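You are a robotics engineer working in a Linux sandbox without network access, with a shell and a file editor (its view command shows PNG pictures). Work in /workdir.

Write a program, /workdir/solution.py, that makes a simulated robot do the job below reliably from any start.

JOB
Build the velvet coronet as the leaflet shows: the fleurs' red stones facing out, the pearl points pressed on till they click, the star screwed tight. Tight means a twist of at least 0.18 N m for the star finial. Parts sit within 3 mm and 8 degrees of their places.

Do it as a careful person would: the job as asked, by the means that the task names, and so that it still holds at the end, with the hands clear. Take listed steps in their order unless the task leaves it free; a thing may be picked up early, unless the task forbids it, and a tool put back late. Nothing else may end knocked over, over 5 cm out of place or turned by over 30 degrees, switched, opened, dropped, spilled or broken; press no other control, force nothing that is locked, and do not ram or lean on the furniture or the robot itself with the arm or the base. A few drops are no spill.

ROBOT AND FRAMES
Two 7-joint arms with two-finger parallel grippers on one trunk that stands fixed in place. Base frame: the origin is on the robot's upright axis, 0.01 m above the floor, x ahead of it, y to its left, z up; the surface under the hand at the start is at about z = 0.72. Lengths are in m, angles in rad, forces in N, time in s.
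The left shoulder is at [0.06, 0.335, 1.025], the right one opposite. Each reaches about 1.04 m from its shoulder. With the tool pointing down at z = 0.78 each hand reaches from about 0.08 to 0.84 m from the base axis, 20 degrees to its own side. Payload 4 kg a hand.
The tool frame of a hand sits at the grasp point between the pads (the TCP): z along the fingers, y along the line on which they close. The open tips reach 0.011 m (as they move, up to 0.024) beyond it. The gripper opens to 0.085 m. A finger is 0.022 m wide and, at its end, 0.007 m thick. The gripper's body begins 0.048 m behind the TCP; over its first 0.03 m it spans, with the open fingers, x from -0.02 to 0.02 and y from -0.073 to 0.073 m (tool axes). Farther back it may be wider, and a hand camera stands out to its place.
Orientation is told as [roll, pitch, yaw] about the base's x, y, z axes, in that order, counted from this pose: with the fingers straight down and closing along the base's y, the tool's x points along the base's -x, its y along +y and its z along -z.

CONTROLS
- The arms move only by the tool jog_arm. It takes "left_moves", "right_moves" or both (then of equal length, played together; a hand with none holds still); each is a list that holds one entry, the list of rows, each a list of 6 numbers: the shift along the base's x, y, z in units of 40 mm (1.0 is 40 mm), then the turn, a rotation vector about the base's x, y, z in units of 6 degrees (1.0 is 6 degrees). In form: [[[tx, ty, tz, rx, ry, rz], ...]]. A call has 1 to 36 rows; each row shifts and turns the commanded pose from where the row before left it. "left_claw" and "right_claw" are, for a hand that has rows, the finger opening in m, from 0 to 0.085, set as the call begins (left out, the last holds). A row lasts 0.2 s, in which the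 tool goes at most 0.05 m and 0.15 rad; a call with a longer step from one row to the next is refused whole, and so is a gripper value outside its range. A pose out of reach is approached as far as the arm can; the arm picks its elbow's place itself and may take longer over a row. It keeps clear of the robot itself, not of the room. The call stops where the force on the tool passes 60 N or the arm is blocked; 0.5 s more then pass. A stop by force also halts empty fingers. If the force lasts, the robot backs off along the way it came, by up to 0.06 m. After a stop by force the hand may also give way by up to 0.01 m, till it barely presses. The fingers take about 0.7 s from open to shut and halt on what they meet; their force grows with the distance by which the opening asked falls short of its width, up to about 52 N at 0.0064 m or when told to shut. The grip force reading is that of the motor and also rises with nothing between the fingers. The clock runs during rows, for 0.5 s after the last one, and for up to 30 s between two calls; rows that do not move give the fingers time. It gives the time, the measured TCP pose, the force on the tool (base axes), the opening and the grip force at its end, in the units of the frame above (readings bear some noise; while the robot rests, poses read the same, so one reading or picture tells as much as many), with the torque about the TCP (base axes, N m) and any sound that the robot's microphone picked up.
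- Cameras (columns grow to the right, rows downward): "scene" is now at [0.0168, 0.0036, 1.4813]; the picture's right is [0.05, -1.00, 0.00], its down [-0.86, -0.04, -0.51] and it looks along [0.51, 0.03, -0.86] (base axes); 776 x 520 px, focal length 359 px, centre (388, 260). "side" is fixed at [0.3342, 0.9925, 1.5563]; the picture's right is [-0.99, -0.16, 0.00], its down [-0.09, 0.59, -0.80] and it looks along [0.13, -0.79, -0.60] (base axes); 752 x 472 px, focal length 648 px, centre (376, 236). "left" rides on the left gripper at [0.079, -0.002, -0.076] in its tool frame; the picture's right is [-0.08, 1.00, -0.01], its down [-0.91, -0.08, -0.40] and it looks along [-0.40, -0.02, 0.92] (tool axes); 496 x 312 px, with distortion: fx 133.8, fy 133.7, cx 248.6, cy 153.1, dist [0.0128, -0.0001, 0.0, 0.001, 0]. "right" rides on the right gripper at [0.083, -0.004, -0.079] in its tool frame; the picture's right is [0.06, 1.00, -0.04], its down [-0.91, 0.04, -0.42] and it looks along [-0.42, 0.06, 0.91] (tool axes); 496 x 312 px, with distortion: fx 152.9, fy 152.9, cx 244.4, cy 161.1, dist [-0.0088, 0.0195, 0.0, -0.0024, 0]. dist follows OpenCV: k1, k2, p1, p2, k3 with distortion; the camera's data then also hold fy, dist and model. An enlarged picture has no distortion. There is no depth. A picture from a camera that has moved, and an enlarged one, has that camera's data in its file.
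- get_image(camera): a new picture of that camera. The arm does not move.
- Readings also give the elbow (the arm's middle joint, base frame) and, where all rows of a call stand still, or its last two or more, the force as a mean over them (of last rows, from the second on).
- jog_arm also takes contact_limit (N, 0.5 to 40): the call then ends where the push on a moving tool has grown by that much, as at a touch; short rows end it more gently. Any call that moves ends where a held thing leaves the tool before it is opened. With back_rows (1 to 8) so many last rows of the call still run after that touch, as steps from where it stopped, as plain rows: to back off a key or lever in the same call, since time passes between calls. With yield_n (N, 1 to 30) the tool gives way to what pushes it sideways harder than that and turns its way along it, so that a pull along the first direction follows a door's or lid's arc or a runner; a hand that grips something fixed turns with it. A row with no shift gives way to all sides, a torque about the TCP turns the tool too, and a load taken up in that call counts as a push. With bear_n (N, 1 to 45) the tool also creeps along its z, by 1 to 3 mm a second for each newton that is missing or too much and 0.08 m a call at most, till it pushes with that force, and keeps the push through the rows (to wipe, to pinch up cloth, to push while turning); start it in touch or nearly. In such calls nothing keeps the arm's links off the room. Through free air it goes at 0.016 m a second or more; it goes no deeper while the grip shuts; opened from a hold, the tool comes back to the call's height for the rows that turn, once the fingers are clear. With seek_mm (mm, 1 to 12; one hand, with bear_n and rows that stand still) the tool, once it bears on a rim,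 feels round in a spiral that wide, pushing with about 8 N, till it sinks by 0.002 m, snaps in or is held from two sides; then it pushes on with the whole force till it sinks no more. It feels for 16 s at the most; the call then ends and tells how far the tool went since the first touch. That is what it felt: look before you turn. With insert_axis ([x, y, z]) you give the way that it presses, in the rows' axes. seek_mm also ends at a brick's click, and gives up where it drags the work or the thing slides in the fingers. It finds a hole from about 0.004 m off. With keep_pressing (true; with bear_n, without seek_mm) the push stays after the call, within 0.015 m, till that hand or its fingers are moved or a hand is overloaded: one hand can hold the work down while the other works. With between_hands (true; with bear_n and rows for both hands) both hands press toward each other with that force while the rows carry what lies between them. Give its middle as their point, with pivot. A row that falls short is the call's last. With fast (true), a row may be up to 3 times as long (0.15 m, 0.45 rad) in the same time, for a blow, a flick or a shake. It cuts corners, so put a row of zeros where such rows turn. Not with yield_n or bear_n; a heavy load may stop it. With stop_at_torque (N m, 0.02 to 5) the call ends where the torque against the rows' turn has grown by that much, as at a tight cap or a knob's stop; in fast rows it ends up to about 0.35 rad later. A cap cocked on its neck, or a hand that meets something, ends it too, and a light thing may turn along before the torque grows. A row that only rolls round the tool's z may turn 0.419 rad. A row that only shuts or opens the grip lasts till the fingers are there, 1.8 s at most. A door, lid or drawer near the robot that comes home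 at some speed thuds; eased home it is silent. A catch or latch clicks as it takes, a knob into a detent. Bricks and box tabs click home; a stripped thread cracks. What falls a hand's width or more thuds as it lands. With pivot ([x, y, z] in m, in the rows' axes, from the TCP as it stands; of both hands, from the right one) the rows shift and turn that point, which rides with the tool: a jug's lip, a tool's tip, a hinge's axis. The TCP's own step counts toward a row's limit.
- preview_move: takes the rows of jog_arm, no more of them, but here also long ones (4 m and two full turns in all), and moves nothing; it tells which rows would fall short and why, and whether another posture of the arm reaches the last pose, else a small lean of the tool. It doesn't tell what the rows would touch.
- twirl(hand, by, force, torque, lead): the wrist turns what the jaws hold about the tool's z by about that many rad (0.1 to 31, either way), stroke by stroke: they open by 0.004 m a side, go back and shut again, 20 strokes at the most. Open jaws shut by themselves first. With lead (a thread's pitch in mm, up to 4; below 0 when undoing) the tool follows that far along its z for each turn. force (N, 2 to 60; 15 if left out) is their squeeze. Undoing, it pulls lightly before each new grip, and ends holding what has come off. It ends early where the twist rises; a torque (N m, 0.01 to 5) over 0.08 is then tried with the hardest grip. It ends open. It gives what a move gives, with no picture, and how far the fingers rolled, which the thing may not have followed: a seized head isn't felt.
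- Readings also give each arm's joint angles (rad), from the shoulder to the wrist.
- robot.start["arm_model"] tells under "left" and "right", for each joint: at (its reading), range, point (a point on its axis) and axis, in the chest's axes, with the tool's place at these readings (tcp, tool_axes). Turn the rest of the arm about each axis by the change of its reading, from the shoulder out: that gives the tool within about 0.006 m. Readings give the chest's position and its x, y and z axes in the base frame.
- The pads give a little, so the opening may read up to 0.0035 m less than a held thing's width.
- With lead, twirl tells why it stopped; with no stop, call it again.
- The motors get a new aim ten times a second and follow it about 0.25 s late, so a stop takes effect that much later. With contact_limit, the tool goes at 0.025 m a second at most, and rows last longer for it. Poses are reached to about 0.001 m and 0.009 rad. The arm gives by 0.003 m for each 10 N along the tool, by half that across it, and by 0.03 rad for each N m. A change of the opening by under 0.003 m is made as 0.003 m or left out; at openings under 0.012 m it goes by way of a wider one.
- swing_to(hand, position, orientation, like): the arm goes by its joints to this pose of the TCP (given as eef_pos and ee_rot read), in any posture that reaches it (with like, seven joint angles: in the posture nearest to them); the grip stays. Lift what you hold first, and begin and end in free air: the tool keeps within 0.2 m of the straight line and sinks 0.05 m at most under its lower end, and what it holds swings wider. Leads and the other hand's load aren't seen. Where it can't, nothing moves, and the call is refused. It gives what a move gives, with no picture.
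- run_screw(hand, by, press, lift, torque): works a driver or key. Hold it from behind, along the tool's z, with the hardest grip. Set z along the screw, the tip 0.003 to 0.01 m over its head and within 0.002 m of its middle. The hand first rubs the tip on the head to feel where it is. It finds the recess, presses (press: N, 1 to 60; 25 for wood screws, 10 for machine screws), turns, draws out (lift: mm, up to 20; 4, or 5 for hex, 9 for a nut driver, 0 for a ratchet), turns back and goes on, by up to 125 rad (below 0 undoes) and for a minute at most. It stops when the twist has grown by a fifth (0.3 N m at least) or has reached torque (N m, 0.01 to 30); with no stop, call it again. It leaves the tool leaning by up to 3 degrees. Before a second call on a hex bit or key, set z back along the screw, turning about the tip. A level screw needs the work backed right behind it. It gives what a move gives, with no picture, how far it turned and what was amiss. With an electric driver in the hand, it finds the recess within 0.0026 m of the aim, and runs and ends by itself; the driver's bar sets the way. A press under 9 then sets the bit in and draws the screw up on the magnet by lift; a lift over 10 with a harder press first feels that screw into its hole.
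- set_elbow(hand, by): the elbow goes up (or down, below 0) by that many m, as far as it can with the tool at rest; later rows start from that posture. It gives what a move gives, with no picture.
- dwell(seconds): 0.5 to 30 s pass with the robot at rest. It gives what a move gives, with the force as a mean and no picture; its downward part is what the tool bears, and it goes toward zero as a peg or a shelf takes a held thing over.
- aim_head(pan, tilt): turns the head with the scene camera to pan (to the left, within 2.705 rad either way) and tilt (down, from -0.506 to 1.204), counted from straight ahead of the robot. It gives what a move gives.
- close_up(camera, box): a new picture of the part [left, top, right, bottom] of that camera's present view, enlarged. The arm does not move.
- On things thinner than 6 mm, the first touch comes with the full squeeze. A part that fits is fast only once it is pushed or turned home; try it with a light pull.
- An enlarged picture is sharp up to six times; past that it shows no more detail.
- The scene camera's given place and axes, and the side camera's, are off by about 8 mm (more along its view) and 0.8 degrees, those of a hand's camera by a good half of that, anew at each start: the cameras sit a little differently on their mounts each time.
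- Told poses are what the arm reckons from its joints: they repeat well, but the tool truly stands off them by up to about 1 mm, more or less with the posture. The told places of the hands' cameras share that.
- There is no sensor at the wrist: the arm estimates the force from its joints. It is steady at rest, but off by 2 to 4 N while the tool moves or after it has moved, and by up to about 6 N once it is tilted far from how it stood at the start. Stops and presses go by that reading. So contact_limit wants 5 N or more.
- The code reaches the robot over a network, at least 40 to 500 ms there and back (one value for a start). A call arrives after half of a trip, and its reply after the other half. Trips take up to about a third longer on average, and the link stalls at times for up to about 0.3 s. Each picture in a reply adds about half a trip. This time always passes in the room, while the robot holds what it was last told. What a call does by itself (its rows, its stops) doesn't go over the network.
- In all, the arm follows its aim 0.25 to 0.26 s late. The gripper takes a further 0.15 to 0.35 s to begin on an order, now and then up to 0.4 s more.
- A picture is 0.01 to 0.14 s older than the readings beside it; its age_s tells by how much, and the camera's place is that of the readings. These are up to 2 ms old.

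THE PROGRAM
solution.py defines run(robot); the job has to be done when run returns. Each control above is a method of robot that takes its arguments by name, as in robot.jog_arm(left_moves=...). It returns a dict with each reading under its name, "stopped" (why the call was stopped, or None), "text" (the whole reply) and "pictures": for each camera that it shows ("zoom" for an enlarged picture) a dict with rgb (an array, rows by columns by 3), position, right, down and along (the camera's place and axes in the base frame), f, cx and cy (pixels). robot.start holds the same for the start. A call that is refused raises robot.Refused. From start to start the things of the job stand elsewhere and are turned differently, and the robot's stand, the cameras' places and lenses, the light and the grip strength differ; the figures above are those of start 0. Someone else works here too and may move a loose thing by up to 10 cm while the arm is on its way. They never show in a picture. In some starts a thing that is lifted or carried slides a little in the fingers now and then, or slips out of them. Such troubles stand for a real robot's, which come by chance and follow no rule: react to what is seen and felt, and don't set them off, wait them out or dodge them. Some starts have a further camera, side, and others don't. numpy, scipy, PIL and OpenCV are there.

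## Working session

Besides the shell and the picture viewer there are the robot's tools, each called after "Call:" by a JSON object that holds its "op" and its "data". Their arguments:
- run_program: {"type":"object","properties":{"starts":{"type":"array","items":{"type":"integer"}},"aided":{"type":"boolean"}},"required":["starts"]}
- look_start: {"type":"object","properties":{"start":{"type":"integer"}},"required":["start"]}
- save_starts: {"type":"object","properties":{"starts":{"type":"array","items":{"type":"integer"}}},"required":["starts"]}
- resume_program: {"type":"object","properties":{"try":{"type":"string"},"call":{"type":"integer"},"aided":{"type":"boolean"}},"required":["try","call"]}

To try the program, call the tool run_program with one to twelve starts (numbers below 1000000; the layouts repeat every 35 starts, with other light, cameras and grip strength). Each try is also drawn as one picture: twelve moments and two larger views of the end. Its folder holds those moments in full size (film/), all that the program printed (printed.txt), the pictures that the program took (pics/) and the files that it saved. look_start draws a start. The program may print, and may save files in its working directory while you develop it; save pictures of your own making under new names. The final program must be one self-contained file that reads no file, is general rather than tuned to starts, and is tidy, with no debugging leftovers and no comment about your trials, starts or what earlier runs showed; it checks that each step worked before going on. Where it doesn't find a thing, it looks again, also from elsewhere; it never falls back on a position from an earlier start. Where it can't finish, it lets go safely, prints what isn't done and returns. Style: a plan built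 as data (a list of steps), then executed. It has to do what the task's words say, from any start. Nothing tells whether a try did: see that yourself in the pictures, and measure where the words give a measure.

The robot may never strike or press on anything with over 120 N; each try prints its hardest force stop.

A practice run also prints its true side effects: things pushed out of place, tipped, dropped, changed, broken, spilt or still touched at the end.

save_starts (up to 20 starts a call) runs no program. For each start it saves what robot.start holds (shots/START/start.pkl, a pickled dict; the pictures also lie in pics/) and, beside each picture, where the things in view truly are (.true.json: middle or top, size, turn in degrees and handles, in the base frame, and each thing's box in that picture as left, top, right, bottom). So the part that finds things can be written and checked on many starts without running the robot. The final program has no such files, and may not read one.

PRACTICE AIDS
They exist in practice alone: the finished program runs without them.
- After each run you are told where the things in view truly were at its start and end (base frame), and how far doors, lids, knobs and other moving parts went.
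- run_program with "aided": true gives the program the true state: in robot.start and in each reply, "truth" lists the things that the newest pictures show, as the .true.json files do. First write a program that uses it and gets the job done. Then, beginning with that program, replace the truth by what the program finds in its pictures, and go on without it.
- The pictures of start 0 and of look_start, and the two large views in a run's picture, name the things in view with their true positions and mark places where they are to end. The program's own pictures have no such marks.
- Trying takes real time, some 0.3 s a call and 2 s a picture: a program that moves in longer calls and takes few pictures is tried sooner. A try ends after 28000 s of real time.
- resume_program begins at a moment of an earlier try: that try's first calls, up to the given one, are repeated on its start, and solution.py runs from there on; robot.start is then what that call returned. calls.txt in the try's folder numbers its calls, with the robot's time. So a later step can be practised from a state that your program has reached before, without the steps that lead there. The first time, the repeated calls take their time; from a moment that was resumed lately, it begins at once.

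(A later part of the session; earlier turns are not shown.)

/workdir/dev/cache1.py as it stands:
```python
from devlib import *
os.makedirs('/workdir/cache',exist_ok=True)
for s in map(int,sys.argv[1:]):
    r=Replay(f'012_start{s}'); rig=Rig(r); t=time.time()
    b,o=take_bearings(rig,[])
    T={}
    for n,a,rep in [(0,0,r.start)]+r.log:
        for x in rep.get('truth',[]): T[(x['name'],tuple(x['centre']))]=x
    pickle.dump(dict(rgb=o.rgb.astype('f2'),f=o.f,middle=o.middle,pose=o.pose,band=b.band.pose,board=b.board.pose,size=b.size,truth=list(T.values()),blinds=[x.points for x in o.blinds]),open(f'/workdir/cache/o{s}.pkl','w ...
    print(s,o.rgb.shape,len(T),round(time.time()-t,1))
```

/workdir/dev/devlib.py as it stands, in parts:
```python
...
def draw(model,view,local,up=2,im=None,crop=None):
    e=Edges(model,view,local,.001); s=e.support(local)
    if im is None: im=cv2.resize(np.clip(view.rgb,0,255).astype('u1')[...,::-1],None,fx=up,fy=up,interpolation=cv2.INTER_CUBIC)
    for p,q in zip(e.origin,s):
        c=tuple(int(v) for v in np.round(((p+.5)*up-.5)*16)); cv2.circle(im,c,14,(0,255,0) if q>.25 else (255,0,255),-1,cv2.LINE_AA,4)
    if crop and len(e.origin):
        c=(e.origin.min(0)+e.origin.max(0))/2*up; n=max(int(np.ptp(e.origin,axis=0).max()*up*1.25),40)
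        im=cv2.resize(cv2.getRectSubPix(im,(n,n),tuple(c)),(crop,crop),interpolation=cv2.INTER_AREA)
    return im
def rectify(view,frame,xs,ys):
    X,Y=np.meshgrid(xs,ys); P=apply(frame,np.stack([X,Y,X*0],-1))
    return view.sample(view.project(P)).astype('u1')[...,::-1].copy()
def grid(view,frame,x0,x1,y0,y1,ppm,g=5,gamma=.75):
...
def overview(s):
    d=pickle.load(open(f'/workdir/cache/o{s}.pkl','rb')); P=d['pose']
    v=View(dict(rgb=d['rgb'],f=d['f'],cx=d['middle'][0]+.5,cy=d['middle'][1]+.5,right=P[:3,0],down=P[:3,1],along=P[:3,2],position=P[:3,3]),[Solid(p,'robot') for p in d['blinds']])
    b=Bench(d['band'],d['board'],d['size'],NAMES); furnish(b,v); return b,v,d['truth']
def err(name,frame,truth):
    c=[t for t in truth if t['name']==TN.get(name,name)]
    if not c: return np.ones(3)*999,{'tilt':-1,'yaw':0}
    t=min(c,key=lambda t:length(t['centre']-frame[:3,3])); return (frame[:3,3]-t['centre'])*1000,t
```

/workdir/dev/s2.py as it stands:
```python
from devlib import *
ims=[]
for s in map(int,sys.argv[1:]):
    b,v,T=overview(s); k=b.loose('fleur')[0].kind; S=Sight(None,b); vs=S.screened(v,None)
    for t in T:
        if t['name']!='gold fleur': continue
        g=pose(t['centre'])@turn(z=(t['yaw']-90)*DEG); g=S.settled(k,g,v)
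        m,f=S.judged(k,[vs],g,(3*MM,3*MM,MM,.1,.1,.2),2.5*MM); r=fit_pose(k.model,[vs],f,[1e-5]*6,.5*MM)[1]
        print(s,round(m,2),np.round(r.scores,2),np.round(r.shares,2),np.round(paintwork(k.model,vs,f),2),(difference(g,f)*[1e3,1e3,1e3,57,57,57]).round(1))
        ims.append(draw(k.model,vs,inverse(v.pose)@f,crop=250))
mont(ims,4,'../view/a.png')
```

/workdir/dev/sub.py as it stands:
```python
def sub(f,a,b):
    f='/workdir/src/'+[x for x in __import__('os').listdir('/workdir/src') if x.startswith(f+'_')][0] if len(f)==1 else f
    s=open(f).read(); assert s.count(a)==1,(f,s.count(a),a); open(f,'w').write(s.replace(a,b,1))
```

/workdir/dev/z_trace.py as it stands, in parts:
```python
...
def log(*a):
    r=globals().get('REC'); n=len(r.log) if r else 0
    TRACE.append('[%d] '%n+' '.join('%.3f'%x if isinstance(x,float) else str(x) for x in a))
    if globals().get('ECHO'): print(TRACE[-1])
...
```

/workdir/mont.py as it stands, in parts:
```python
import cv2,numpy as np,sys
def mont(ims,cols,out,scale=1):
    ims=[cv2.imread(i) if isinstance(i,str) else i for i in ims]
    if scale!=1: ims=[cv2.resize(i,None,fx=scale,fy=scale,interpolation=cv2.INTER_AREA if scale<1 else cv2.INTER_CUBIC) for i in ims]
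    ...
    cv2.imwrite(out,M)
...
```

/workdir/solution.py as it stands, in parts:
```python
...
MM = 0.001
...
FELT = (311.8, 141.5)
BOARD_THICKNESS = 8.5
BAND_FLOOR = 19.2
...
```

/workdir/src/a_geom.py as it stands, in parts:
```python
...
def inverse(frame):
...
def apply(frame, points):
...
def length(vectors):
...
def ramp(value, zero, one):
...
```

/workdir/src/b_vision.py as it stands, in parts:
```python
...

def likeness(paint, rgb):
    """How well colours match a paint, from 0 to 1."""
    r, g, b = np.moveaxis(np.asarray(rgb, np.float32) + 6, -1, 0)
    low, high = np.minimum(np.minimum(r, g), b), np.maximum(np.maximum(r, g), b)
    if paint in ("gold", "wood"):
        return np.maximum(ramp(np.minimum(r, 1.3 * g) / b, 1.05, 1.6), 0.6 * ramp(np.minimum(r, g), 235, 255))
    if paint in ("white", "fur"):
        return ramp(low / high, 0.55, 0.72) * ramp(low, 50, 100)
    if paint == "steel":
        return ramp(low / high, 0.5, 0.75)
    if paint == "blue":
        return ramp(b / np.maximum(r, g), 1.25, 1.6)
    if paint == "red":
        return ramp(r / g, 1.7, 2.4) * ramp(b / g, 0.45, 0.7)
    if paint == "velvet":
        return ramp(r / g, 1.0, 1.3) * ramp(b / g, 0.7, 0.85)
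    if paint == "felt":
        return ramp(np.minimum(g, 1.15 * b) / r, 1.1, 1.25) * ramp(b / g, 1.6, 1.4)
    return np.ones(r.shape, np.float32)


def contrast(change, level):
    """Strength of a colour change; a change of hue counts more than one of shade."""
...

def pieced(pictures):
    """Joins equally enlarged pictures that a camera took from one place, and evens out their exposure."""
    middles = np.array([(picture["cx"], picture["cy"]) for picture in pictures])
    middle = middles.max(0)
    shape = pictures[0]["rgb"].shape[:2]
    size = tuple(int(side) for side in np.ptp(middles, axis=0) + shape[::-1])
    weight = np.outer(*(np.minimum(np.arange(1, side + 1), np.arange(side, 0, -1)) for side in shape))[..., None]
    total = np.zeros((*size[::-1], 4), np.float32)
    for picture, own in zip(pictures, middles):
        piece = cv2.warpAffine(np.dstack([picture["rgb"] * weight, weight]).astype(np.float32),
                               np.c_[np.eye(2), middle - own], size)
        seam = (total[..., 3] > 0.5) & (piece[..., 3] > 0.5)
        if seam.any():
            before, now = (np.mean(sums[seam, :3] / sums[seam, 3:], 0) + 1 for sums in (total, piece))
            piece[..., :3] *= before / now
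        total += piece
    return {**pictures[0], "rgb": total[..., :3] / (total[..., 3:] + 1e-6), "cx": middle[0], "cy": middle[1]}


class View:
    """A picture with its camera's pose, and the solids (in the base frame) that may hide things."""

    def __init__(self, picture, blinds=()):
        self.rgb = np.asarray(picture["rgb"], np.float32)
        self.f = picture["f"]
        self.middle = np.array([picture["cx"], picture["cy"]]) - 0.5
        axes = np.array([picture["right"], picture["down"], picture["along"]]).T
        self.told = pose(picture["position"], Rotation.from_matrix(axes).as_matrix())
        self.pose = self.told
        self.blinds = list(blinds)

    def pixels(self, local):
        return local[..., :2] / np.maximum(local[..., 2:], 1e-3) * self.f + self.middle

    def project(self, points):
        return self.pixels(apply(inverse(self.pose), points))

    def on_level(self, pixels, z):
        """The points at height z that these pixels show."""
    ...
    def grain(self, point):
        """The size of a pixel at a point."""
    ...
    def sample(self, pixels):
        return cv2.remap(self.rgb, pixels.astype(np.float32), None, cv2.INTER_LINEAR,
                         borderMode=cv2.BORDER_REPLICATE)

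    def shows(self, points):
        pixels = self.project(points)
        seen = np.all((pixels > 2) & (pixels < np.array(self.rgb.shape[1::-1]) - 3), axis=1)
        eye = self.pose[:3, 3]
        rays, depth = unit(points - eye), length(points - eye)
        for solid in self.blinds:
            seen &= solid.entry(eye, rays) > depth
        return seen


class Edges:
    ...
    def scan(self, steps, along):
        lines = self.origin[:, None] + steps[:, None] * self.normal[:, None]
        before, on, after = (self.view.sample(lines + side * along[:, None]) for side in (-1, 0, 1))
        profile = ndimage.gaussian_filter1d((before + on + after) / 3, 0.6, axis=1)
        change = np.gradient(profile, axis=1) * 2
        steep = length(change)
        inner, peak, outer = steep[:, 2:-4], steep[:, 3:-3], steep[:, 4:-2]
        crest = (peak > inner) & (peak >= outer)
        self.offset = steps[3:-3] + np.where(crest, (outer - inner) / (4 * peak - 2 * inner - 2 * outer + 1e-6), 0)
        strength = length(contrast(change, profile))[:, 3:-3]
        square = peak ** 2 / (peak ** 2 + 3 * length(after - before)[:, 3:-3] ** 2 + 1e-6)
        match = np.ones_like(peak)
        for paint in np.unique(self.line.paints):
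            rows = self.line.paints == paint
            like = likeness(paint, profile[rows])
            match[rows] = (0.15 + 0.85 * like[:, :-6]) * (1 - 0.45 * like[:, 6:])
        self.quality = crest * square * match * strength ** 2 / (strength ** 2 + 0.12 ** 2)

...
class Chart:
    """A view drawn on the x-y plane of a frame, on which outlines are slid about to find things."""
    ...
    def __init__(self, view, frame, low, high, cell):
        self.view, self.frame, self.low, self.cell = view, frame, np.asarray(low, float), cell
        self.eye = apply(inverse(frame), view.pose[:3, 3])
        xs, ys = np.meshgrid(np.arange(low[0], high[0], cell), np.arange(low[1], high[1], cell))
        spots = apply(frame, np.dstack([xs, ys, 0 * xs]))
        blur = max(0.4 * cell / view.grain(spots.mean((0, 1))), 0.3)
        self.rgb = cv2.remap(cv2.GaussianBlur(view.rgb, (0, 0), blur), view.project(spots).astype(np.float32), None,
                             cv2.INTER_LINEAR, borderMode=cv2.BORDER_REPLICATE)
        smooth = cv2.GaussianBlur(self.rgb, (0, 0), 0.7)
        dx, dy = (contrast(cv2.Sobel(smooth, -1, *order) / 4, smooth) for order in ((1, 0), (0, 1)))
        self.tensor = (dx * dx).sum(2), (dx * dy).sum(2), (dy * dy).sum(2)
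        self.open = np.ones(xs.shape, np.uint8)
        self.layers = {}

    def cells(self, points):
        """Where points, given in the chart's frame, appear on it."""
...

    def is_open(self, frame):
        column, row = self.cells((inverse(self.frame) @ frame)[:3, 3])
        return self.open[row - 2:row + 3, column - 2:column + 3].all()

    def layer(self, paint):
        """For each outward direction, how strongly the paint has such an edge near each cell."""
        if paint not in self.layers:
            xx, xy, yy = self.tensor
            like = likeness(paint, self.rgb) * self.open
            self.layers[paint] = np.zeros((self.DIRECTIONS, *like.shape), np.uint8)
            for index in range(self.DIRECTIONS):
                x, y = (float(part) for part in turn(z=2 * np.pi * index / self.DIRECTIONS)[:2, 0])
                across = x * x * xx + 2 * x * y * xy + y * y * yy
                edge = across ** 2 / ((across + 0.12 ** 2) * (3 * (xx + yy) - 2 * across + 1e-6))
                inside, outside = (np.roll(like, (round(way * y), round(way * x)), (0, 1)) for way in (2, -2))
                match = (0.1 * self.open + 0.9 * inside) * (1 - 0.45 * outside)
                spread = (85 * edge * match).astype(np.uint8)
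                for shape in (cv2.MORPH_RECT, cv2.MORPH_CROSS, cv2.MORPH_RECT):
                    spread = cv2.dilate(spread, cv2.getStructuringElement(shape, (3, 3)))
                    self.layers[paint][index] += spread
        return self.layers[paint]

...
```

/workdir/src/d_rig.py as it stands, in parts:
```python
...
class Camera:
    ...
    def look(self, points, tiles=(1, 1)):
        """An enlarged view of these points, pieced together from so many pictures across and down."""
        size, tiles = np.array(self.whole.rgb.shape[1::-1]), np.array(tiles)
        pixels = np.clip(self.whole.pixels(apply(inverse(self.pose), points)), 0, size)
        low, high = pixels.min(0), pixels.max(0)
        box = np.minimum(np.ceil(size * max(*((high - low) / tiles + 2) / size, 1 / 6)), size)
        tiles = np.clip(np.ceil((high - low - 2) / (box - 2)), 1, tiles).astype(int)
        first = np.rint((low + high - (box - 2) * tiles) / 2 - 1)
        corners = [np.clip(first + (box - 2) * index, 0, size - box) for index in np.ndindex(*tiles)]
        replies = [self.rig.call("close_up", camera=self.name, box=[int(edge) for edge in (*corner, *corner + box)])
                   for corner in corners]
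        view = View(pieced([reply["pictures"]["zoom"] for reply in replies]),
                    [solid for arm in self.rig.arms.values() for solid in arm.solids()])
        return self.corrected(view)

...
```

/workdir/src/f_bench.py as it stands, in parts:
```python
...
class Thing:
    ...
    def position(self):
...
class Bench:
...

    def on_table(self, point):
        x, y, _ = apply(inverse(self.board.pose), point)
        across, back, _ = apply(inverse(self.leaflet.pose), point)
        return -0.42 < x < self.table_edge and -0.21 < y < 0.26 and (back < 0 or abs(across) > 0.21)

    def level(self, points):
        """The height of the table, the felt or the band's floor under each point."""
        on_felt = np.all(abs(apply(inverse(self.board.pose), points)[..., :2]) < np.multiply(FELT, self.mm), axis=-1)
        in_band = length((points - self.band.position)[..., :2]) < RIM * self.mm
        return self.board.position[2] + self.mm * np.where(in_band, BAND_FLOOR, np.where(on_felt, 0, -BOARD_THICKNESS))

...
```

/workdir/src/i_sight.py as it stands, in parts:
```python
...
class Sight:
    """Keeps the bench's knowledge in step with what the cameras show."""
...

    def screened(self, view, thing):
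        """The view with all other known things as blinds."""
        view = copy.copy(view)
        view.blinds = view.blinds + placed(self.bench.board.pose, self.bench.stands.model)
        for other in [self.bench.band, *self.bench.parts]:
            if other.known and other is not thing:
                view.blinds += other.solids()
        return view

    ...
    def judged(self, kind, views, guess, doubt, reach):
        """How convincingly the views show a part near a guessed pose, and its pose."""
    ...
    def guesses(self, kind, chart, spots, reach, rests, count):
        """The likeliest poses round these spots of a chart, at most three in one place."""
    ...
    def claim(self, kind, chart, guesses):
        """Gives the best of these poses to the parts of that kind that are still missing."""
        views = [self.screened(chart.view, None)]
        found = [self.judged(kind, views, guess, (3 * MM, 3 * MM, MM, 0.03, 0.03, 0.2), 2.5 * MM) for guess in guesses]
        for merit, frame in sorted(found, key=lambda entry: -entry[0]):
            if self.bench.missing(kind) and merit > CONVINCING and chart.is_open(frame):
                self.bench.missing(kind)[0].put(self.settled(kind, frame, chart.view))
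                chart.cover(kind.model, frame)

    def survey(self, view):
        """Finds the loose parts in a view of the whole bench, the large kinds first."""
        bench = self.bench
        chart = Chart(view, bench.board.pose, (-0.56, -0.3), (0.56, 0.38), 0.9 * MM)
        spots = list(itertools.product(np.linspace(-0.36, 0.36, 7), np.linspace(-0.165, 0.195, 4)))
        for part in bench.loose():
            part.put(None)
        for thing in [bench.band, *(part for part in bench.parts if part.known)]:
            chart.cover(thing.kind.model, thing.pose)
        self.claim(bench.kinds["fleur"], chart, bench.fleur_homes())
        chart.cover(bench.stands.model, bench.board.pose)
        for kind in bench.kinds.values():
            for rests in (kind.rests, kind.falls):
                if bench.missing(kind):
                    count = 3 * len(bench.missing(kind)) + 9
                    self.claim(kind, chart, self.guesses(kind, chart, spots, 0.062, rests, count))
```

View /workdir/view/a.png

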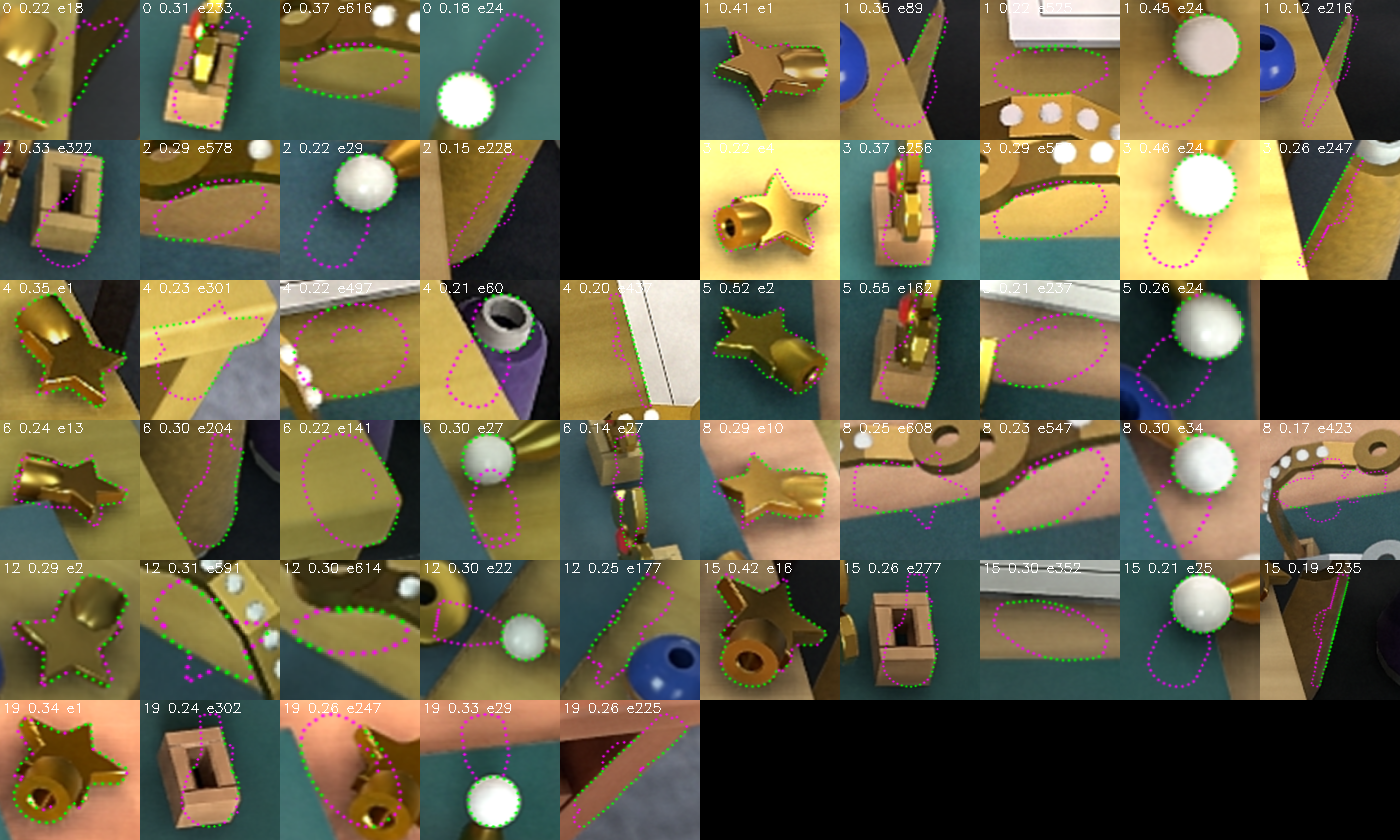

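```bash
cd /workdir/dev; cat > s5.py <<'EOF'
from devlib import *
def unlike(tone, ground):
    change = tone - ground
    return length(change - 0.8 * change.mean(-1, keepdims=True))
def odd(view, spots):
    tone = np.log(cv2.GaussianBlur(view.rgb,(0,0),1) + 12)
    ground = np.median(np.log(view.sample(view.project(spots)[None])[0]+12),0)
    factor = view.grain(spots.mean(0))/(4*MM)
    small = cv2.resize(tone,None,fx=factor,fy=factor,interpolation=cv2.INTER_NEAREST)
    for width in (.2,.12,.08):
        w = np.exp(-(unlike(small,ground)/width)**2)[...,None]+1e-9
        sums = cv2.GaussianBlur(np.dstack([small*w,w]),(0,0),6)
        ground = sums[...,:3]/sums[...,3:]
    return ramp(unlike(tone,cv2.resize(ground,tone.shape[1::-1])),.05,.14)
ims=[]
for s in [0,2,3,4,6,8,12,15]:
    b,v,T=overview(s)
    P=apply(b.board.pose,[(x,y,-.0085) for x in np.arange(-.36,.37,.01) for y in np.arange(-.17,.18,.01)]); P=P[(b.level(P)<b.board.position[2]-.001)&v.shows(P)]
    t=time.time(); o=odd(v,P); t=time.time()-t
    xs,ys=np.arange(.24,.44,.001),np.arange(.22,-.22,-.001)
    v.rgb=np.clip(v.rgb,0,255); ims.append(rectify(v,b.board.pose,xs,ys)); v.rgb=np.dstack([o*255]*3); ims.append(rectify(v,b.board.pose,xs,ys))
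print(t); mont(ims,8,'../view/a.png')
EOF
python3 s5.py
```

```text
0.2827470302581787
```

View /workdir/view/a.png

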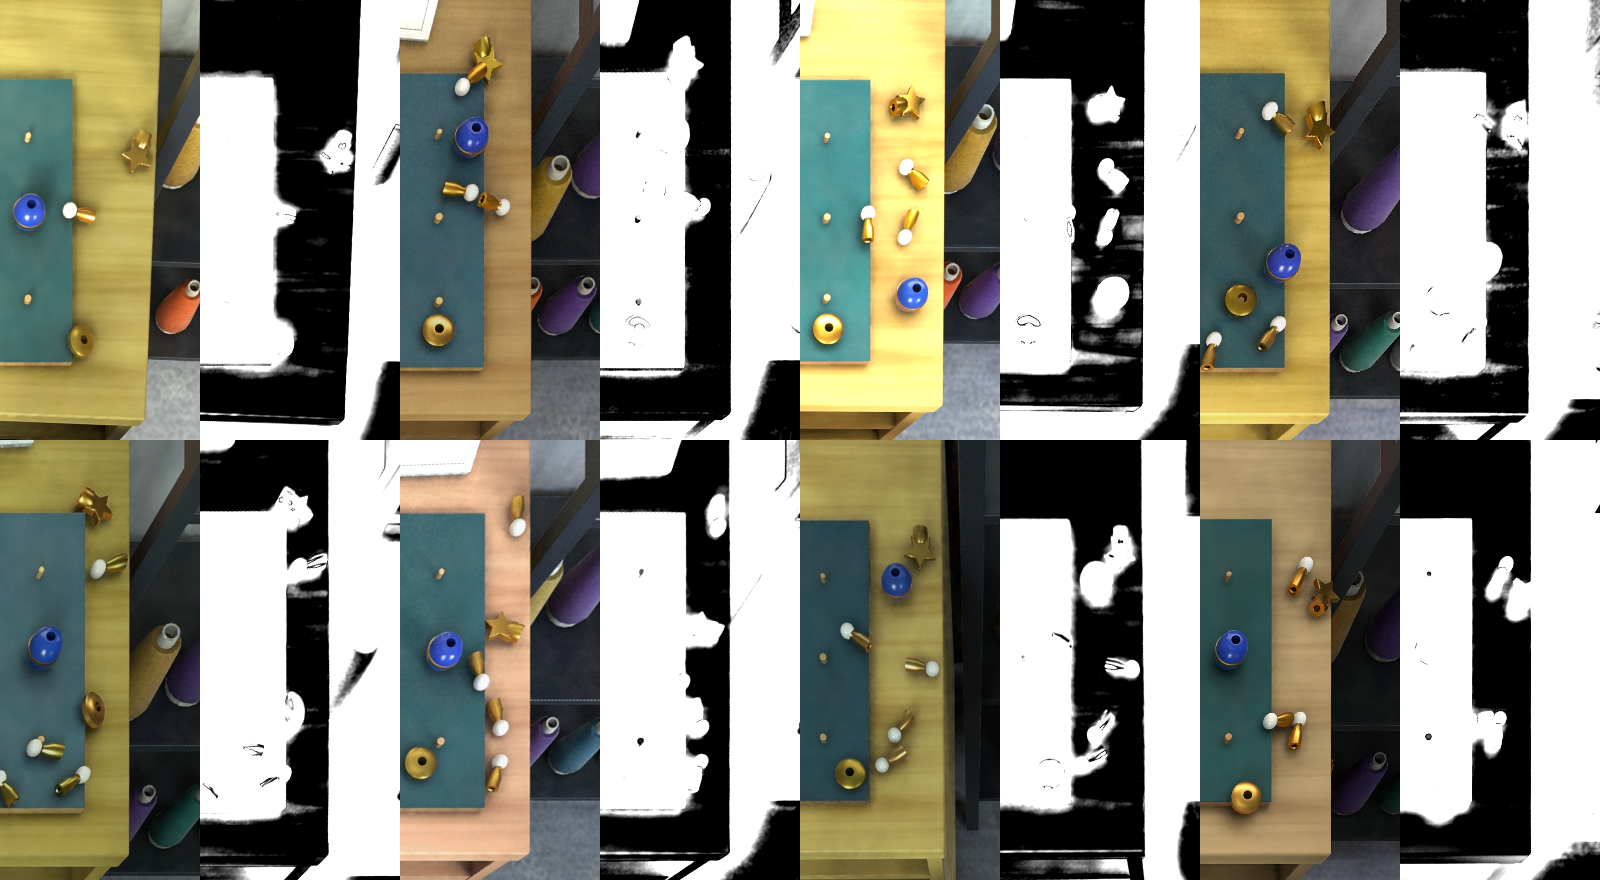

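```bash
cd /workdir/dev; python3 - <<'EOF'
from sub import sub
sub('b','''def likeness(paint, rgb):
    """How well colours match a paint, from 0 to 1."""
    r, g, b = np.moveaxis(np.asarray(rgb, np.float32) + 6, -1, 0)
''','''def likeness(paint, colours):
    """How well a view's colours match a paint, from 0 to 1."""
    r, g, b = np.moveaxis(colours[..., :3] + 6, -1, 0)
''')
sub('b','''    if paint in ("gold", "wood"):
        return np.maximum(ramp(np.minimum(r, 1.3 * g) / b, 1.05, 1.6), 0.6 * ramp(np.minimum(r, g), 235, 255))
''','''    if paint == "gold":
        yellow, glint = ramp(np.minimum(r, 1.3 * g) / b, 1.05, 1.6), ramp(np.minimum(r, g), 235, 255)
        return np.maximum(yellow, 0.6 * glint) * colours[..., 3]
''')
sub('b','''    """A picture with its camera's pose, and the solids (in the base frame) that may hide things."""

    def __init__(self, picture, blinds=()):
        self.rgb = np.asarray(picture["rgb"], np.float32)
''','''    """A picture with its camera's pose, and the solids (in the base frame) that may hide things.

    Its colours are red, green, blue, and how unlike the bare table top they are.
    """

    def __init__(self, picture, blinds=()):
        self.size = np.array(picture["rgb"].shape[1::-1])
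        self.colours = np.dstack([picture["rgb"], np.ones(self.size[::-1], np.uint8)]).astype(np.float32)
''')
sub('b','''        return cv2.remap(self.rgb, pixels.astype(np.float32), None, cv2.INTER_LINEAR,
                         borderMode=cv2.BORDER_REPLICATE)
''','''        return cv2.remap(self.colours, pixels.astype(np.float32), None, cv2.INTER_LINEAR,
                         borderMode=cv2.BORDER_REPLICATE)

    def learn_table(self, spots):
        """Tells the table's wood from gold, given points of which most lie on the bare top."""
        def unlike(first, second):
            return length(first - second - 0.8 * (first - second).mean(-1, keepdims=True))

        tones = np.log(cv2.GaussianBlur(self.colours[..., :3], (0, 0), 1) + 12)
        wood = np.median(np.log(self.sample(self.project(spots)[None])[0, :, :3] + 12), axis=0)
        step = int(4 * MM / self.grain(spots.mean(0)))
        for width in (0.2, 0.12, 0.08):
            weights = np.exp(-(unlike(tones[::step, ::step], wood) / width) ** 2)[..., None] + 1e-9
            sums = cv2.GaussianBlur(np.dstack([tones[::step, ::step] * weights, weights]), (0, 0), 6)
            wood = sums[..., :3] / sums[..., 3:]
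        self.colours[..., 3] = ramp(unlike(tones, cv2.resize(wood, self.size)), 0.05, 0.2)
''')
sub('b','''np.array(self.rgb.shape[1::-1]) - 3)''','''self.size - 3)''')
sub('b','''        change = np.gradient(profile, axis=1) * 2''','''        change = np.gradient(profile[..., :3], axis=1) * 2''')
sub('b','''length(contrast(change, profile))''','''length(contrast(change, profile[..., :3]))''')
sub('b','''length(after - before)[:, 3:-3]''','''length((after - before)[:, 3:-3, :3])''')
sub('b','''        self.rgb = cv2.remap(cv2.GaussianBlur(view.rgb, (0, 0), blur), view.project(spots).astype(np.float32), None,
                             cv2.INTER_LINEAR, borderMode=cv2.BORDER_REPLICATE)
        smooth = cv2.GaussianBlur(self.rgb, (0, 0), 0.7)''','''        self.colours = cv2.remap(cv2.GaussianBlur(view.colours, (0, 0), blur), view.project(spots).astype(np.float32),
                                 None, cv2.INTER_LINEAR, borderMode=cv2.BORDER_REPLICATE)
        smooth = cv2.GaussianBlur(self.colours[..., :3], (0, 0), 0.7)''')
sub('b','likeness(paint, self.rgb) * self.open','likeness(paint, self.colours) * self.open')
sub('d','np.array(self.whole.rgb.shape[1::-1]), np.array(tiles)','self.whole.size, np.array(tiles)')
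sub('i','''    def screened(self, view, thing):''','''    def learn_table(self, view):
        bench = self.bench
        pixels = np.array(list(itertools.product(*(np.linspace(4, side - 5, 40) for side in view.size))))
        spots = view.on_level(pixels, bench.board.position[2] - BOARD_THICKNESS * bench.mm)
        spots = spots[bench.on_table(spots) & ~bench.on_felt(spots, 6 * MM) & self.screened(view, None).shows(spots)]
        if len(spots) > 60:
            view.learn_table(spots)

    def screened(self, view, thing):''')
sub('i','''        bench = self.bench
        chart = Chart(view, bench.board.pose, (-0.56''','''        bench = self.bench
        self.learn_table(view)
        chart = Chart(view, bench.board.pose, (-0.56''')
sub('f','''    def on_table(self, point):
        x, y, _ = apply(inverse(self.board.pose), point)
        across, back, _ = apply(inverse(self.leaflet.pose), point)
        return -0.42 < x < self.table_edge and -0.21 < y < 0.26 and (back < 0 or abs(across) > 0.21)
''','''    def on_table(self, points):
        x, y, _ = apply(inverse(self.board.pose), points).T
        across, back, _ = apply(inverse(self.leaflet.pose), points).T
        return (-0.42 < x) & (x < self.table_edge) & (-0.2 < y) & (y < 0.26) & ((back < 0) | (abs(across) > 0.21))

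    def on_felt(self, points, margin=0.0):
        return np.all(abs(apply(inverse(self.board.pose), points)[..., :2]) < np.multiply(FELT, self.mm) + margin, -1)
''')
sub('f','''        on_felt = np.all(abs(apply(inverse(self.board.pose), points)[..., :2]) < np.multiply(FELT, self.mm), axis=-1)
''','')
sub('f','''        return self.board.position[2] + self.mm * np.where(in_band, BAND_FLOOR, np.where(on_felt, 0, -BOARD_THICKNESS))''','''        heights = np.where(in_band, BAND_FLOOR, np.where(self.on_felt(points), 0, -BOARD_THICKNESS))
        return self.board.position[2] + self.mm * heights''')
EOF
sed -i "s/np.clip(view.rgb,0,255)/np.clip(view.colours[...,:3],0,255)/; s/return view.sample(view.project(P)).astype/return np.clip(view.sample(view.project(P))[...,:3],0,255).astype/" devlib.py; sed -i 's/o.rgb.astype/o.colours[...,:3].astype/; s/o.rgb.shape/o.size/' cache1.py
export OMP_NUM_THREADS=1; (python3 s1.py 0 1 2 3 4 5 >/tmp/a) & (python3 s1.py 6 8 12 15 19 >/tmp/b); wait; cat /tmp/a /tmp/b | sed 's/dome.*collar/collar/'; cd ..; python3 mont.py 2 1 view/s1_*.png
```

```text
0 (15s): fleur[0.28 0.26 0.26 0.22 /0.00] pearl [0.73 0.48 0.47 0.39!t88/69 /0.18] collar[0.57 /0.20] orb[0.27 /0.03] star[0.29 /0.44]
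1 (19s): fleur[0.47 0.47 0.39 0.27 /0.10] pearl [0.80 0.73 0.60 0.44!t85/69 /0.26] collar[0.27!e253!t90/0 /0.27] orb[0.45 /0.00] star[0.26 /0.11]
2 (20s): fleur[0.42 0.38 0.37 0.31 /0.20] pearl [0.82 0.65 0.53 0.46!e16!t88/115 /0.22] collar[0.47 /0.16] orb[0.45 /0.03] star[0.52!e10!t61/100 /0.25]
3 (17s): fleur[0.41 0.40 0.34 0.38 /0.26] pearl [0.72 0.62 0.59 0.52 /0.22] collar[0.50 /0.28] orb[0.36 /0.03] star[0.28 /0.17]
4 (24s): fleur[0.57 0.49 0.34 0.51 /0.12] pearl [0.70 0.55 0.46 0.41 /0.20] collar[MISS /0.18] orb[0.48 /0.06] star[0.45 /0.16]
5 (20s): fleur[0.48 0.46 0.43 0.43 /0.00] pearl [0.77 0.64 0.56 0.54!e14!t5/88 /0.26] collar[0.65 /0.22] orb[0.27 /0.03] star[0.54 /0.18]
6 (18s): fleur[0.50 0.29 0.24 0.37 /0.09] pearl [0.50 0.49 0.44 0.43 /0.23] collar[0.53 /0.12] orb[0.34 /0.05] star[0.37!e13 /0.18]
8 (22s): fleur[0.48 0.44 0.44 MISS /0.12] pearl [0.64 0.60 0.58 0.52!e5 /0.21] collar[0.67 /0.25] orb[0.36 /0.03] star[0.35!e11 /0.19]
12 (19s): fleur[0.50 0.46 0.41 0.23!e521!t97/0 /0.23] pearl [0.40 0.39 0.38 0.35!e21 /0.30] collar[0.66 /0.34] orb[0.29 /0.05] star[0.38 /0.19]
15 (17s): fleur[0.50 0.50 0.48 0.43 /0.21] pearl [0.63 0.45 0.44!e7!t88/69 0.44!t88/69 /0.21] collar[0.49 /0.30] orb[0.47 /0.03] star[0.50!e17!t5/100 /0.20]
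19 (17s): fleur[0.63 0.59 0.56 0.35 /0.12] pearl [0.87 0.81 0.68 0.52 /0.25] collar[0.67 /0.29] orb[0.42 /0.00] star[0.55!e18!t5/100 /0.33]
```

```bash
cd /workdir/dev; python3 - <<'EOF'
from sub import sub
sub('b','''    def learn_table(self, spots):
        """Tells the table's wood from gold, given points of which most lie on the bare top."""''','''    def learn_table(self, spots, felt):
        """Tells the table's wood from gold, given points of which most lie on it, and the felt's corners."""''')
sub('b','''cv2.resize(wood, self.size)), 0.05, 0.2)
''','''cv2.resize(wood, self.size)), 0.03, 0.18)
        cv2.fillConvexPoly(self.colours.view(), cv2.convexHull(self.project(felt).astype(np.int32)), 1)
''')
sub('b','''        self.colours[..., 3] = ramp(unlike(tones, cv2.resize(wood, self.size)), 0.03, 0.18)
        cv2.fillConvexPoly(self.colours.view(), cv2.convexHull(self.project(felt).astype(np.int32)), 1)
''','''        strange = ramp(unlike(tones, cv2.resize(wood, self.size)), 0.03, 0.18)
        self.colours[..., 3] = cv2.fillConvexPoly(strange, cv2.convexHull(self.project(felt).astype(np.int32)), 1)
''')
sub('i','view.learn_table(spots)','''felt = apply(bench.board.pose, bench.board_cloud)
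            view.learn_table(spots, felt[apply(inverse(view.pose), felt)[:, 2] > 0.02])''')
sub('b','''    def is_open(self, frame):
        column, row = self.cells((inverse(self.frame) @ frame)[:3, 3])
        return self.open[row - 2:row + 3, column - 2:column + 3].all()
''','''    def openness(self, points):
        columns, rows = np.clip(self.cells(apply(inverse(self.frame), points)), 0, np.flip(self.open.shape) - 1).T
        return self.open[rows, columns].mean()
''')
sub('i','chart.is_open(frame):','chart.openness(apply(frame, kind.cloud)) > 0.55:')
EOF
export OMP_NUM_THREADS=1; (python3 s1.py 0 1 2 3 4 5 >/tmp/a) & (python3 s1.py 6 8 12 15 19 >/tmp/b); wait; cat /tmp/a /tmp/b | sed 's/dome.*collar/collar/'; python3 s2.py 8 12 0| cut -c1-50
```

```text
0 (18s): fleur[0.30 0.29 0.27 0.23 /0.00] pearl [0.75 0.72 0.52 0.39!t88/69 /0.18] collar[0.55 /0.21] orb[0.27 /0.03] star[0.28 /0.53]
1 (21s): fleur[0.56 0.52 0.49 0.36 /0.10] pearl [0.82 0.71 0.59 0.43!t86/69 /0.27] collar[0.69 /0.37] orb[0.45 /0.00] star[0.33 /0.25]
2 (20s): fleur[0.47 0.45 0.41 0.42 /0.14] pearl [0.82 0.65 0.53 0.45!e5!t88/115 /0.22] collar[0.59 /0.17] orb[0.44 /0.04] star[0.51!e7 /0.43]
3 (20s): fleur[0.38 0.42 0.32 0.38 /0.26] pearl [0.73 0.62 0.62 0.57 /0.22] collar[0.68 /0.27] orb[0.35 /0.00] star[0.28 /0.37]
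4 (17s): fleur[0.56 0.49 0.34 0.50 /0.11] pearl [0.76 0.64 0.55 0.52 /0.20] collar[0.68 /0.17] orb[0.48 /0.06] star[0.43 /0.30]
5 (18s): fleur[0.45 0.44 0.41 0.41 /0.00] pearl [0.78 0.65 0.54!e14!t5/88 0.54 /0.26] collar[0.64 /0.22] orb[0.27 /0.02] star[0.54 /0.55]
6 (22s): fleur[0.55 0.43 0.30 0.40 /0.14] pearl [0.64 0.58 0.57 0.52 /0.25] collar[0.57 /0.13] orb[0.34 /0.05] star[0.37!e13 /0.30]
8 (26s): fleur[0.46 0.46 0.43 MISS /0.15] pearl [0.63 0.60 0.57 0.51!e5 /0.22] collar[0.67 /0.24] orb[0.36 /0.03] star[0.35!e11 /0.25]
12 (18s): fleur[0.57 0.49 0.44 0.27 /0.20] pearl [0.45 0.43 0.40 0.38 /0.31] collar[0.70 /0.35] orb[0.30 /0.05] star[0.41 /0.19]
15 (18s): fleur[0.47 0.38 0.36 0.43 /0.20] pearl [0.63 0.44!e8!t88/69 0.43 0.41 /0.21] collar[0.51 /0.27] orb[0.49 /0.04] star[0.48!e17!t5/100 /0.26]
19 (17s): fleur[0.63 0.56 0.53 0.35 /0.13] pearl [0.87 0.81 0.67 0.50 /0.25] collar[0.65 /0.30] orb[0.42 /0.05] star[0.52!e18!t5/100 /0.32]
8 0.22 [0.28] [1.] [0.6  0.78] [-0.3 -1.8 -0.1 -0.
8 0.45 [0.54] [0.75] [0.71 0.98] [-0.5 -1.4 -0.   
8 0.39 [0.52] [0.74] [0.59 0.92] [-0.5 -3.   0.  -
8 0.4 [0.44] [0.7] [0.69 1.  ] [-0.  -1.9  0.   0.
12 0.27 [0.38] [1.] [0.73] [-2.2 -2.  -0.2 -0.3 -0
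12 0.48 [0.47] [0.73] [0.96] [-2.4 -1.7 -0.2 -0.7 
12 0.48 [0.51] [0.71] [0.94] [-2.2 -1.7 -0.2  0.3 
12 0.48 [0.43] [0.71] [1.] [-1.3 -2.  -0.1 -0.6 -0
0 0.32 [0.41] [0.77] [0.5  0.99] [-0.  -1.7  0.   
0 0.24 [0.41] [0.79] [0.27 0.89] [ 0.3 -0.6  0.   
0 0.27 [0.47] [0.8] [0.22 0.97] [ 1.2 -0.7  0.1 -1
0 0.25 [0.4] [0.8] [0.18 0.98] [-0.5 -0.4 -0.  -0.
```

View /workdir/view/a.png

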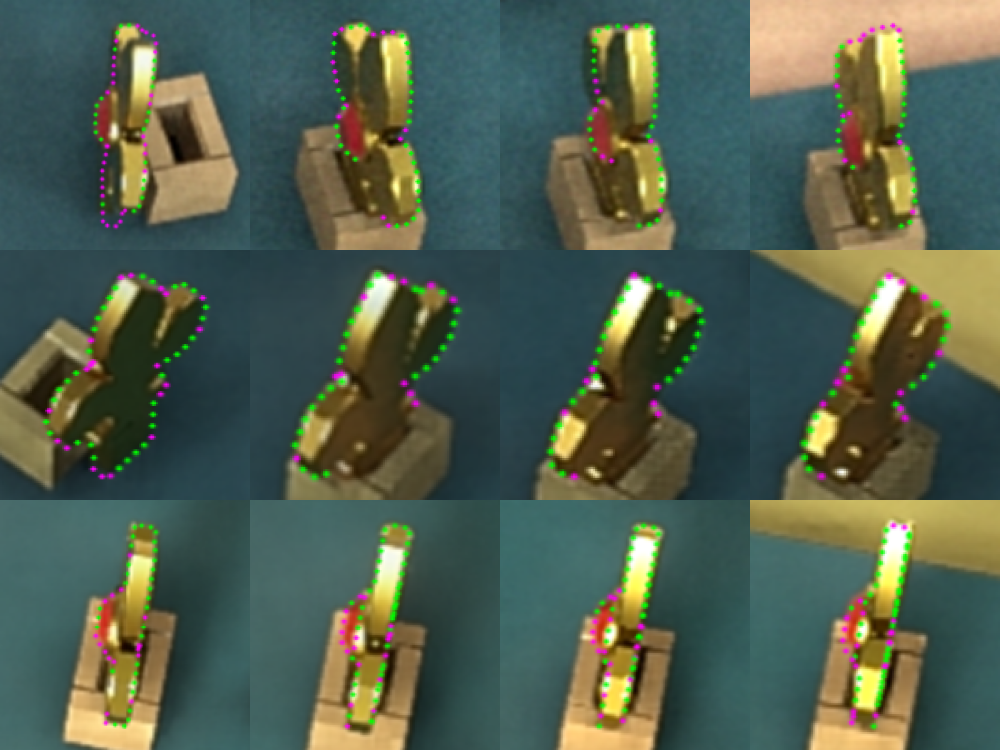

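```bash
cd /workdir/dev; python3 - <<'EOF'
from sub import sub
sub('b','''        yellow, glint = ramp(np.minimum(r, 1.3 * g) / b, 1.05, 1.6), ramp(np.minimum(r, g), 235, 255)
        return np.maximum(yellow, 0.6 * glint) * colours[..., 3]
''','''        return colours[..., 3]
''')
sub('b','''def likeness(paint, colours):''','''def goldenness(rgb):
    r, g, b = np.moveaxis(rgb + 6, -1, 0)
    return np.maximum(ramp(np.minimum(r, 1.3 * g) / b, 1.05, 1.6), 0.6 * ramp(np.minimum(r, g), 235, 255))


def likeness(paint, colours):''')
sub('b','Its colours are red, green, blue, and how unlike the bare table top they are.','Its colours have four channels: red, green, blue and goldenness.')
sub('b','''        self.size = np.array(picture["rgb"].shape[1::-1])
        self.colours = np.dstack([picture["rgb"], np.ones(self.size[::-1], np.uint8)]).astype(np.float32)
''','''        rgb = np.asarray(picture["rgb"], np.float32)
        self.size = np.array(rgb.shape[1::-1])
        self.colours = np.dstack([rgb, goldenness(rgb)])
''')
s=open('../src/b_vision.py').read()
a=s.index('    def learn_table('); b=s.index('    def shows(')
s=s[:a]+'''    def against(self, spots):
        """How each pixel's tone differs from that of a ground on which most of these points lie."""
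        tones = np.log(cv2.GaussianBlur(self.colours[..., :3], (0, 0), 0.8) + 12)
        ground = np.median(np.log(self.sample(self.project(spots)[None])[0, :, :3] + 12), axis=0)
        step = int(4 * MM / self.grain(spots.mean(0))) + 1
        for width in (0.2, 0.12, 0.08):
            weights = np.exp(-(hue_change(tones[::step, ::step] - ground) / width) ** 2)[..., None] + 1e-9
            sums = cv2.GaussianBlur(np.dstack([tones[::step, ::step] * weights, weights]), (0, 0), 6)
            ground = sums[..., :3] / sums[..., 3:]
        return tones - cv2.resize(ground, self.size)

    def learn_grounds(self, wood, felt, board):
        """Takes account of wood that looks golden and of gold that mirrors the felt, given points on each."""
        on_felt = np.zeros(self.size[::-1], np.uint8)
        board = board[apply(inverse(self.pose), board)[:, 2] > 0.02]
        on_felt = cv2.fillConvexPoly(on_felt, cv2.convexHull(self.project(board).astype(np.int32)), 1) > 0
        if len(wood) > 60:
            self.colours[..., 3] *= np.maximum(on_felt, ramp(hue_change(self.against(wood)), 0.03, 0.18))
        if len(felt) > 60:
            red, _, blue = np.moveaxis(self.against(felt), -1, 0)
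            mirrored = on_felt * ramp(red - blue, 0.1, 0.35) * ramp(blue, 0.1, -0.15)
            self.colours[..., 3] = np.maximum(self.colours[..., 3], 0.85 * mirrored)

'''+s[b:]
s=s.replace('''def pieced(pictures):''','''def hue_change(tones):
    return length(tones - 0.8 * tones.mean(-1, keepdims=True))


def pieced(pictures):''')
open('../src/b_vision.py','w').write(s)
s=open('../src/i_sight.py').read()
a=s.index('    def learn_table('); b=s.index('    def screened(')
s=s[:a]+'''    def learn_grounds(self, view):
        bench = self.bench
        pixels = np.array(list(itertools.product(*(np.linspace(4, side - 5, 40) for side in view.size))))
        spots = view.on_level(pixels, bench.board.position[2])
        spots = spots[bench.on_table(spots) & self.screened(view, None).shows(spots)]
        view.learn_grounds(spots[~bench.on_felt(spots, 6 * MM)], spots[bench.on_felt(spots)],
                           apply(bench.board.pose, bench.board_cloud))

'''+s[b:]
s=s.replace('self.learn_table(view)','self.learn_grounds(view)')
open('../src/i_sight.py','w').write(s)
EOF
export OMP_NUM_THREADS=1; (python3 s1.py 0 1 2 3 4 5 >/tmp/a) & (python3 s1.py 6 8 12 15 19 >/tmp/b); wait; cat /tmp/a /tmp/b | sed 's/dome.*collar/collar/'
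```

```text
0 (20s): fleur[0.27 0.26 0.25 0.20 /0.00] pearl [0.74 0.71 0.49 0.39!t88/69 /0.18] collar[0.54 /0.20] orb[0.27 /0.00] star[0.26 /0.43]
1 (19s): fleur[0.59 0.52 0.47 0.43 /0.10] pearl [0.82 0.71 0.59 0.42!t86/69 /0.27] collar[0.68 /0.37] orb[0.44 /0.00] star[0.32 /0.25]
2 (25s): fleur[0.43 0.51 0.40 0.37 /0.11] pearl [0.82 0.66 0.50 0.45!e5!t88/115 /0.22] collar[0.54 /0.18] orb[0.48 /0.04] star[0.51!e7 /0.46]
3 (26s): fleur[0.39 0.37 0.36 0.40 /0.26] pearl [0.73 0.62 0.57 0.56 /0.22] collar[0.53 /0.27] orb[0.35 /0.00] star[0.28 /0.47]
4 (21s): fleur[0.56 0.49 0.33 0.48 /0.08] pearl [0.74 0.60 0.55 0.52 /0.20] collar[0.68 /0.35] orb[0.46 /0.06] star[0.43 /0.28]
5 (18s): fleur[0.44 0.41 0.40 0.39 /0.00] pearl [0.76 0.63 0.55!e14!t5/88 0.54 /0.26] collar[0.60 /0.22] orb[0.32 /0.00] star[0.53 /0.50]
6 (20s): fleur[0.58 0.45 0.30 0.48 /0.15] pearl [0.62 0.56 0.53 0.52 /0.26] collar[0.57 /0.17] orb[0.44 /0.06] star[0.37!e13 /0.30]
8 (28s): fleur[0.50 0.49 0.46 MISS /0.15] pearl [0.62 0.59 0.57 0.50!e5 /0.23] collar[0.59 /0.24] orb[0.35 /0.03] star[0.35!e11 /0.22]
12 (25s): fleur[0.54 0.53 0.46 0.44 /0.21] pearl [0.44 0.42 0.40 0.39 /0.33] collar[0.63 /0.33] orb[0.31 /0.05] star[0.40 /0.20]
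15 (24s): fleur[0.44 0.42 0.39 0.54 /0.20] pearl [0.60 0.44!e8!t88/69 0.43 0.40 /0.22] collar[0.47 /0.16] orb[0.52 /0.04] star[0.47!e17!t5/100 /0.25]
19 (22s): fleur[0.59 0.54 0.51 0.36 /0.13] pearl [0.86 0.81 0.67 0.50 /0.26] collar[0.62 /0.21] orb[0.46 /0.05] star[0.52!e18!t5/100 /0.32]
```

```bash
cd /workdir/dev; cat > s3.py <<'EOF'
from devlib import *
s=int(sys.argv[1]); name=sys.argv[2]
b,v,T=overview(s); S=Sight(None,b); ims=[]
_c=Sight.claim
def claim(self,kind,chart,guesses):
    if kind.name==name and len(guesses)!=8:
        vs=self.screened(v,None)
        for f in guesses[:12]:
            m,g=S.judged(kind,[vs],f,(3*MM,3*MM,MM,.03,.03,.2),2.5*MM)
            im=draw(kind.model,vs,inverse(v.pose)@f,crop=160); cv2.putText(im,'m%.2f e%.0f o%.2f'%(m,length(err(name,f,T)[0]),chart.openness(apply(g,kind.cloud))),(2,14),0,.45,(255,255,255)); ims.append(im)
    _c(self,kind,chart,guesses)
Sight.claim=claim; S.survey(v)
mont(ims[:12],6,'../view/a.png')
EOF
python3 s3.py 8 fleur
```

```text
(no output)
```

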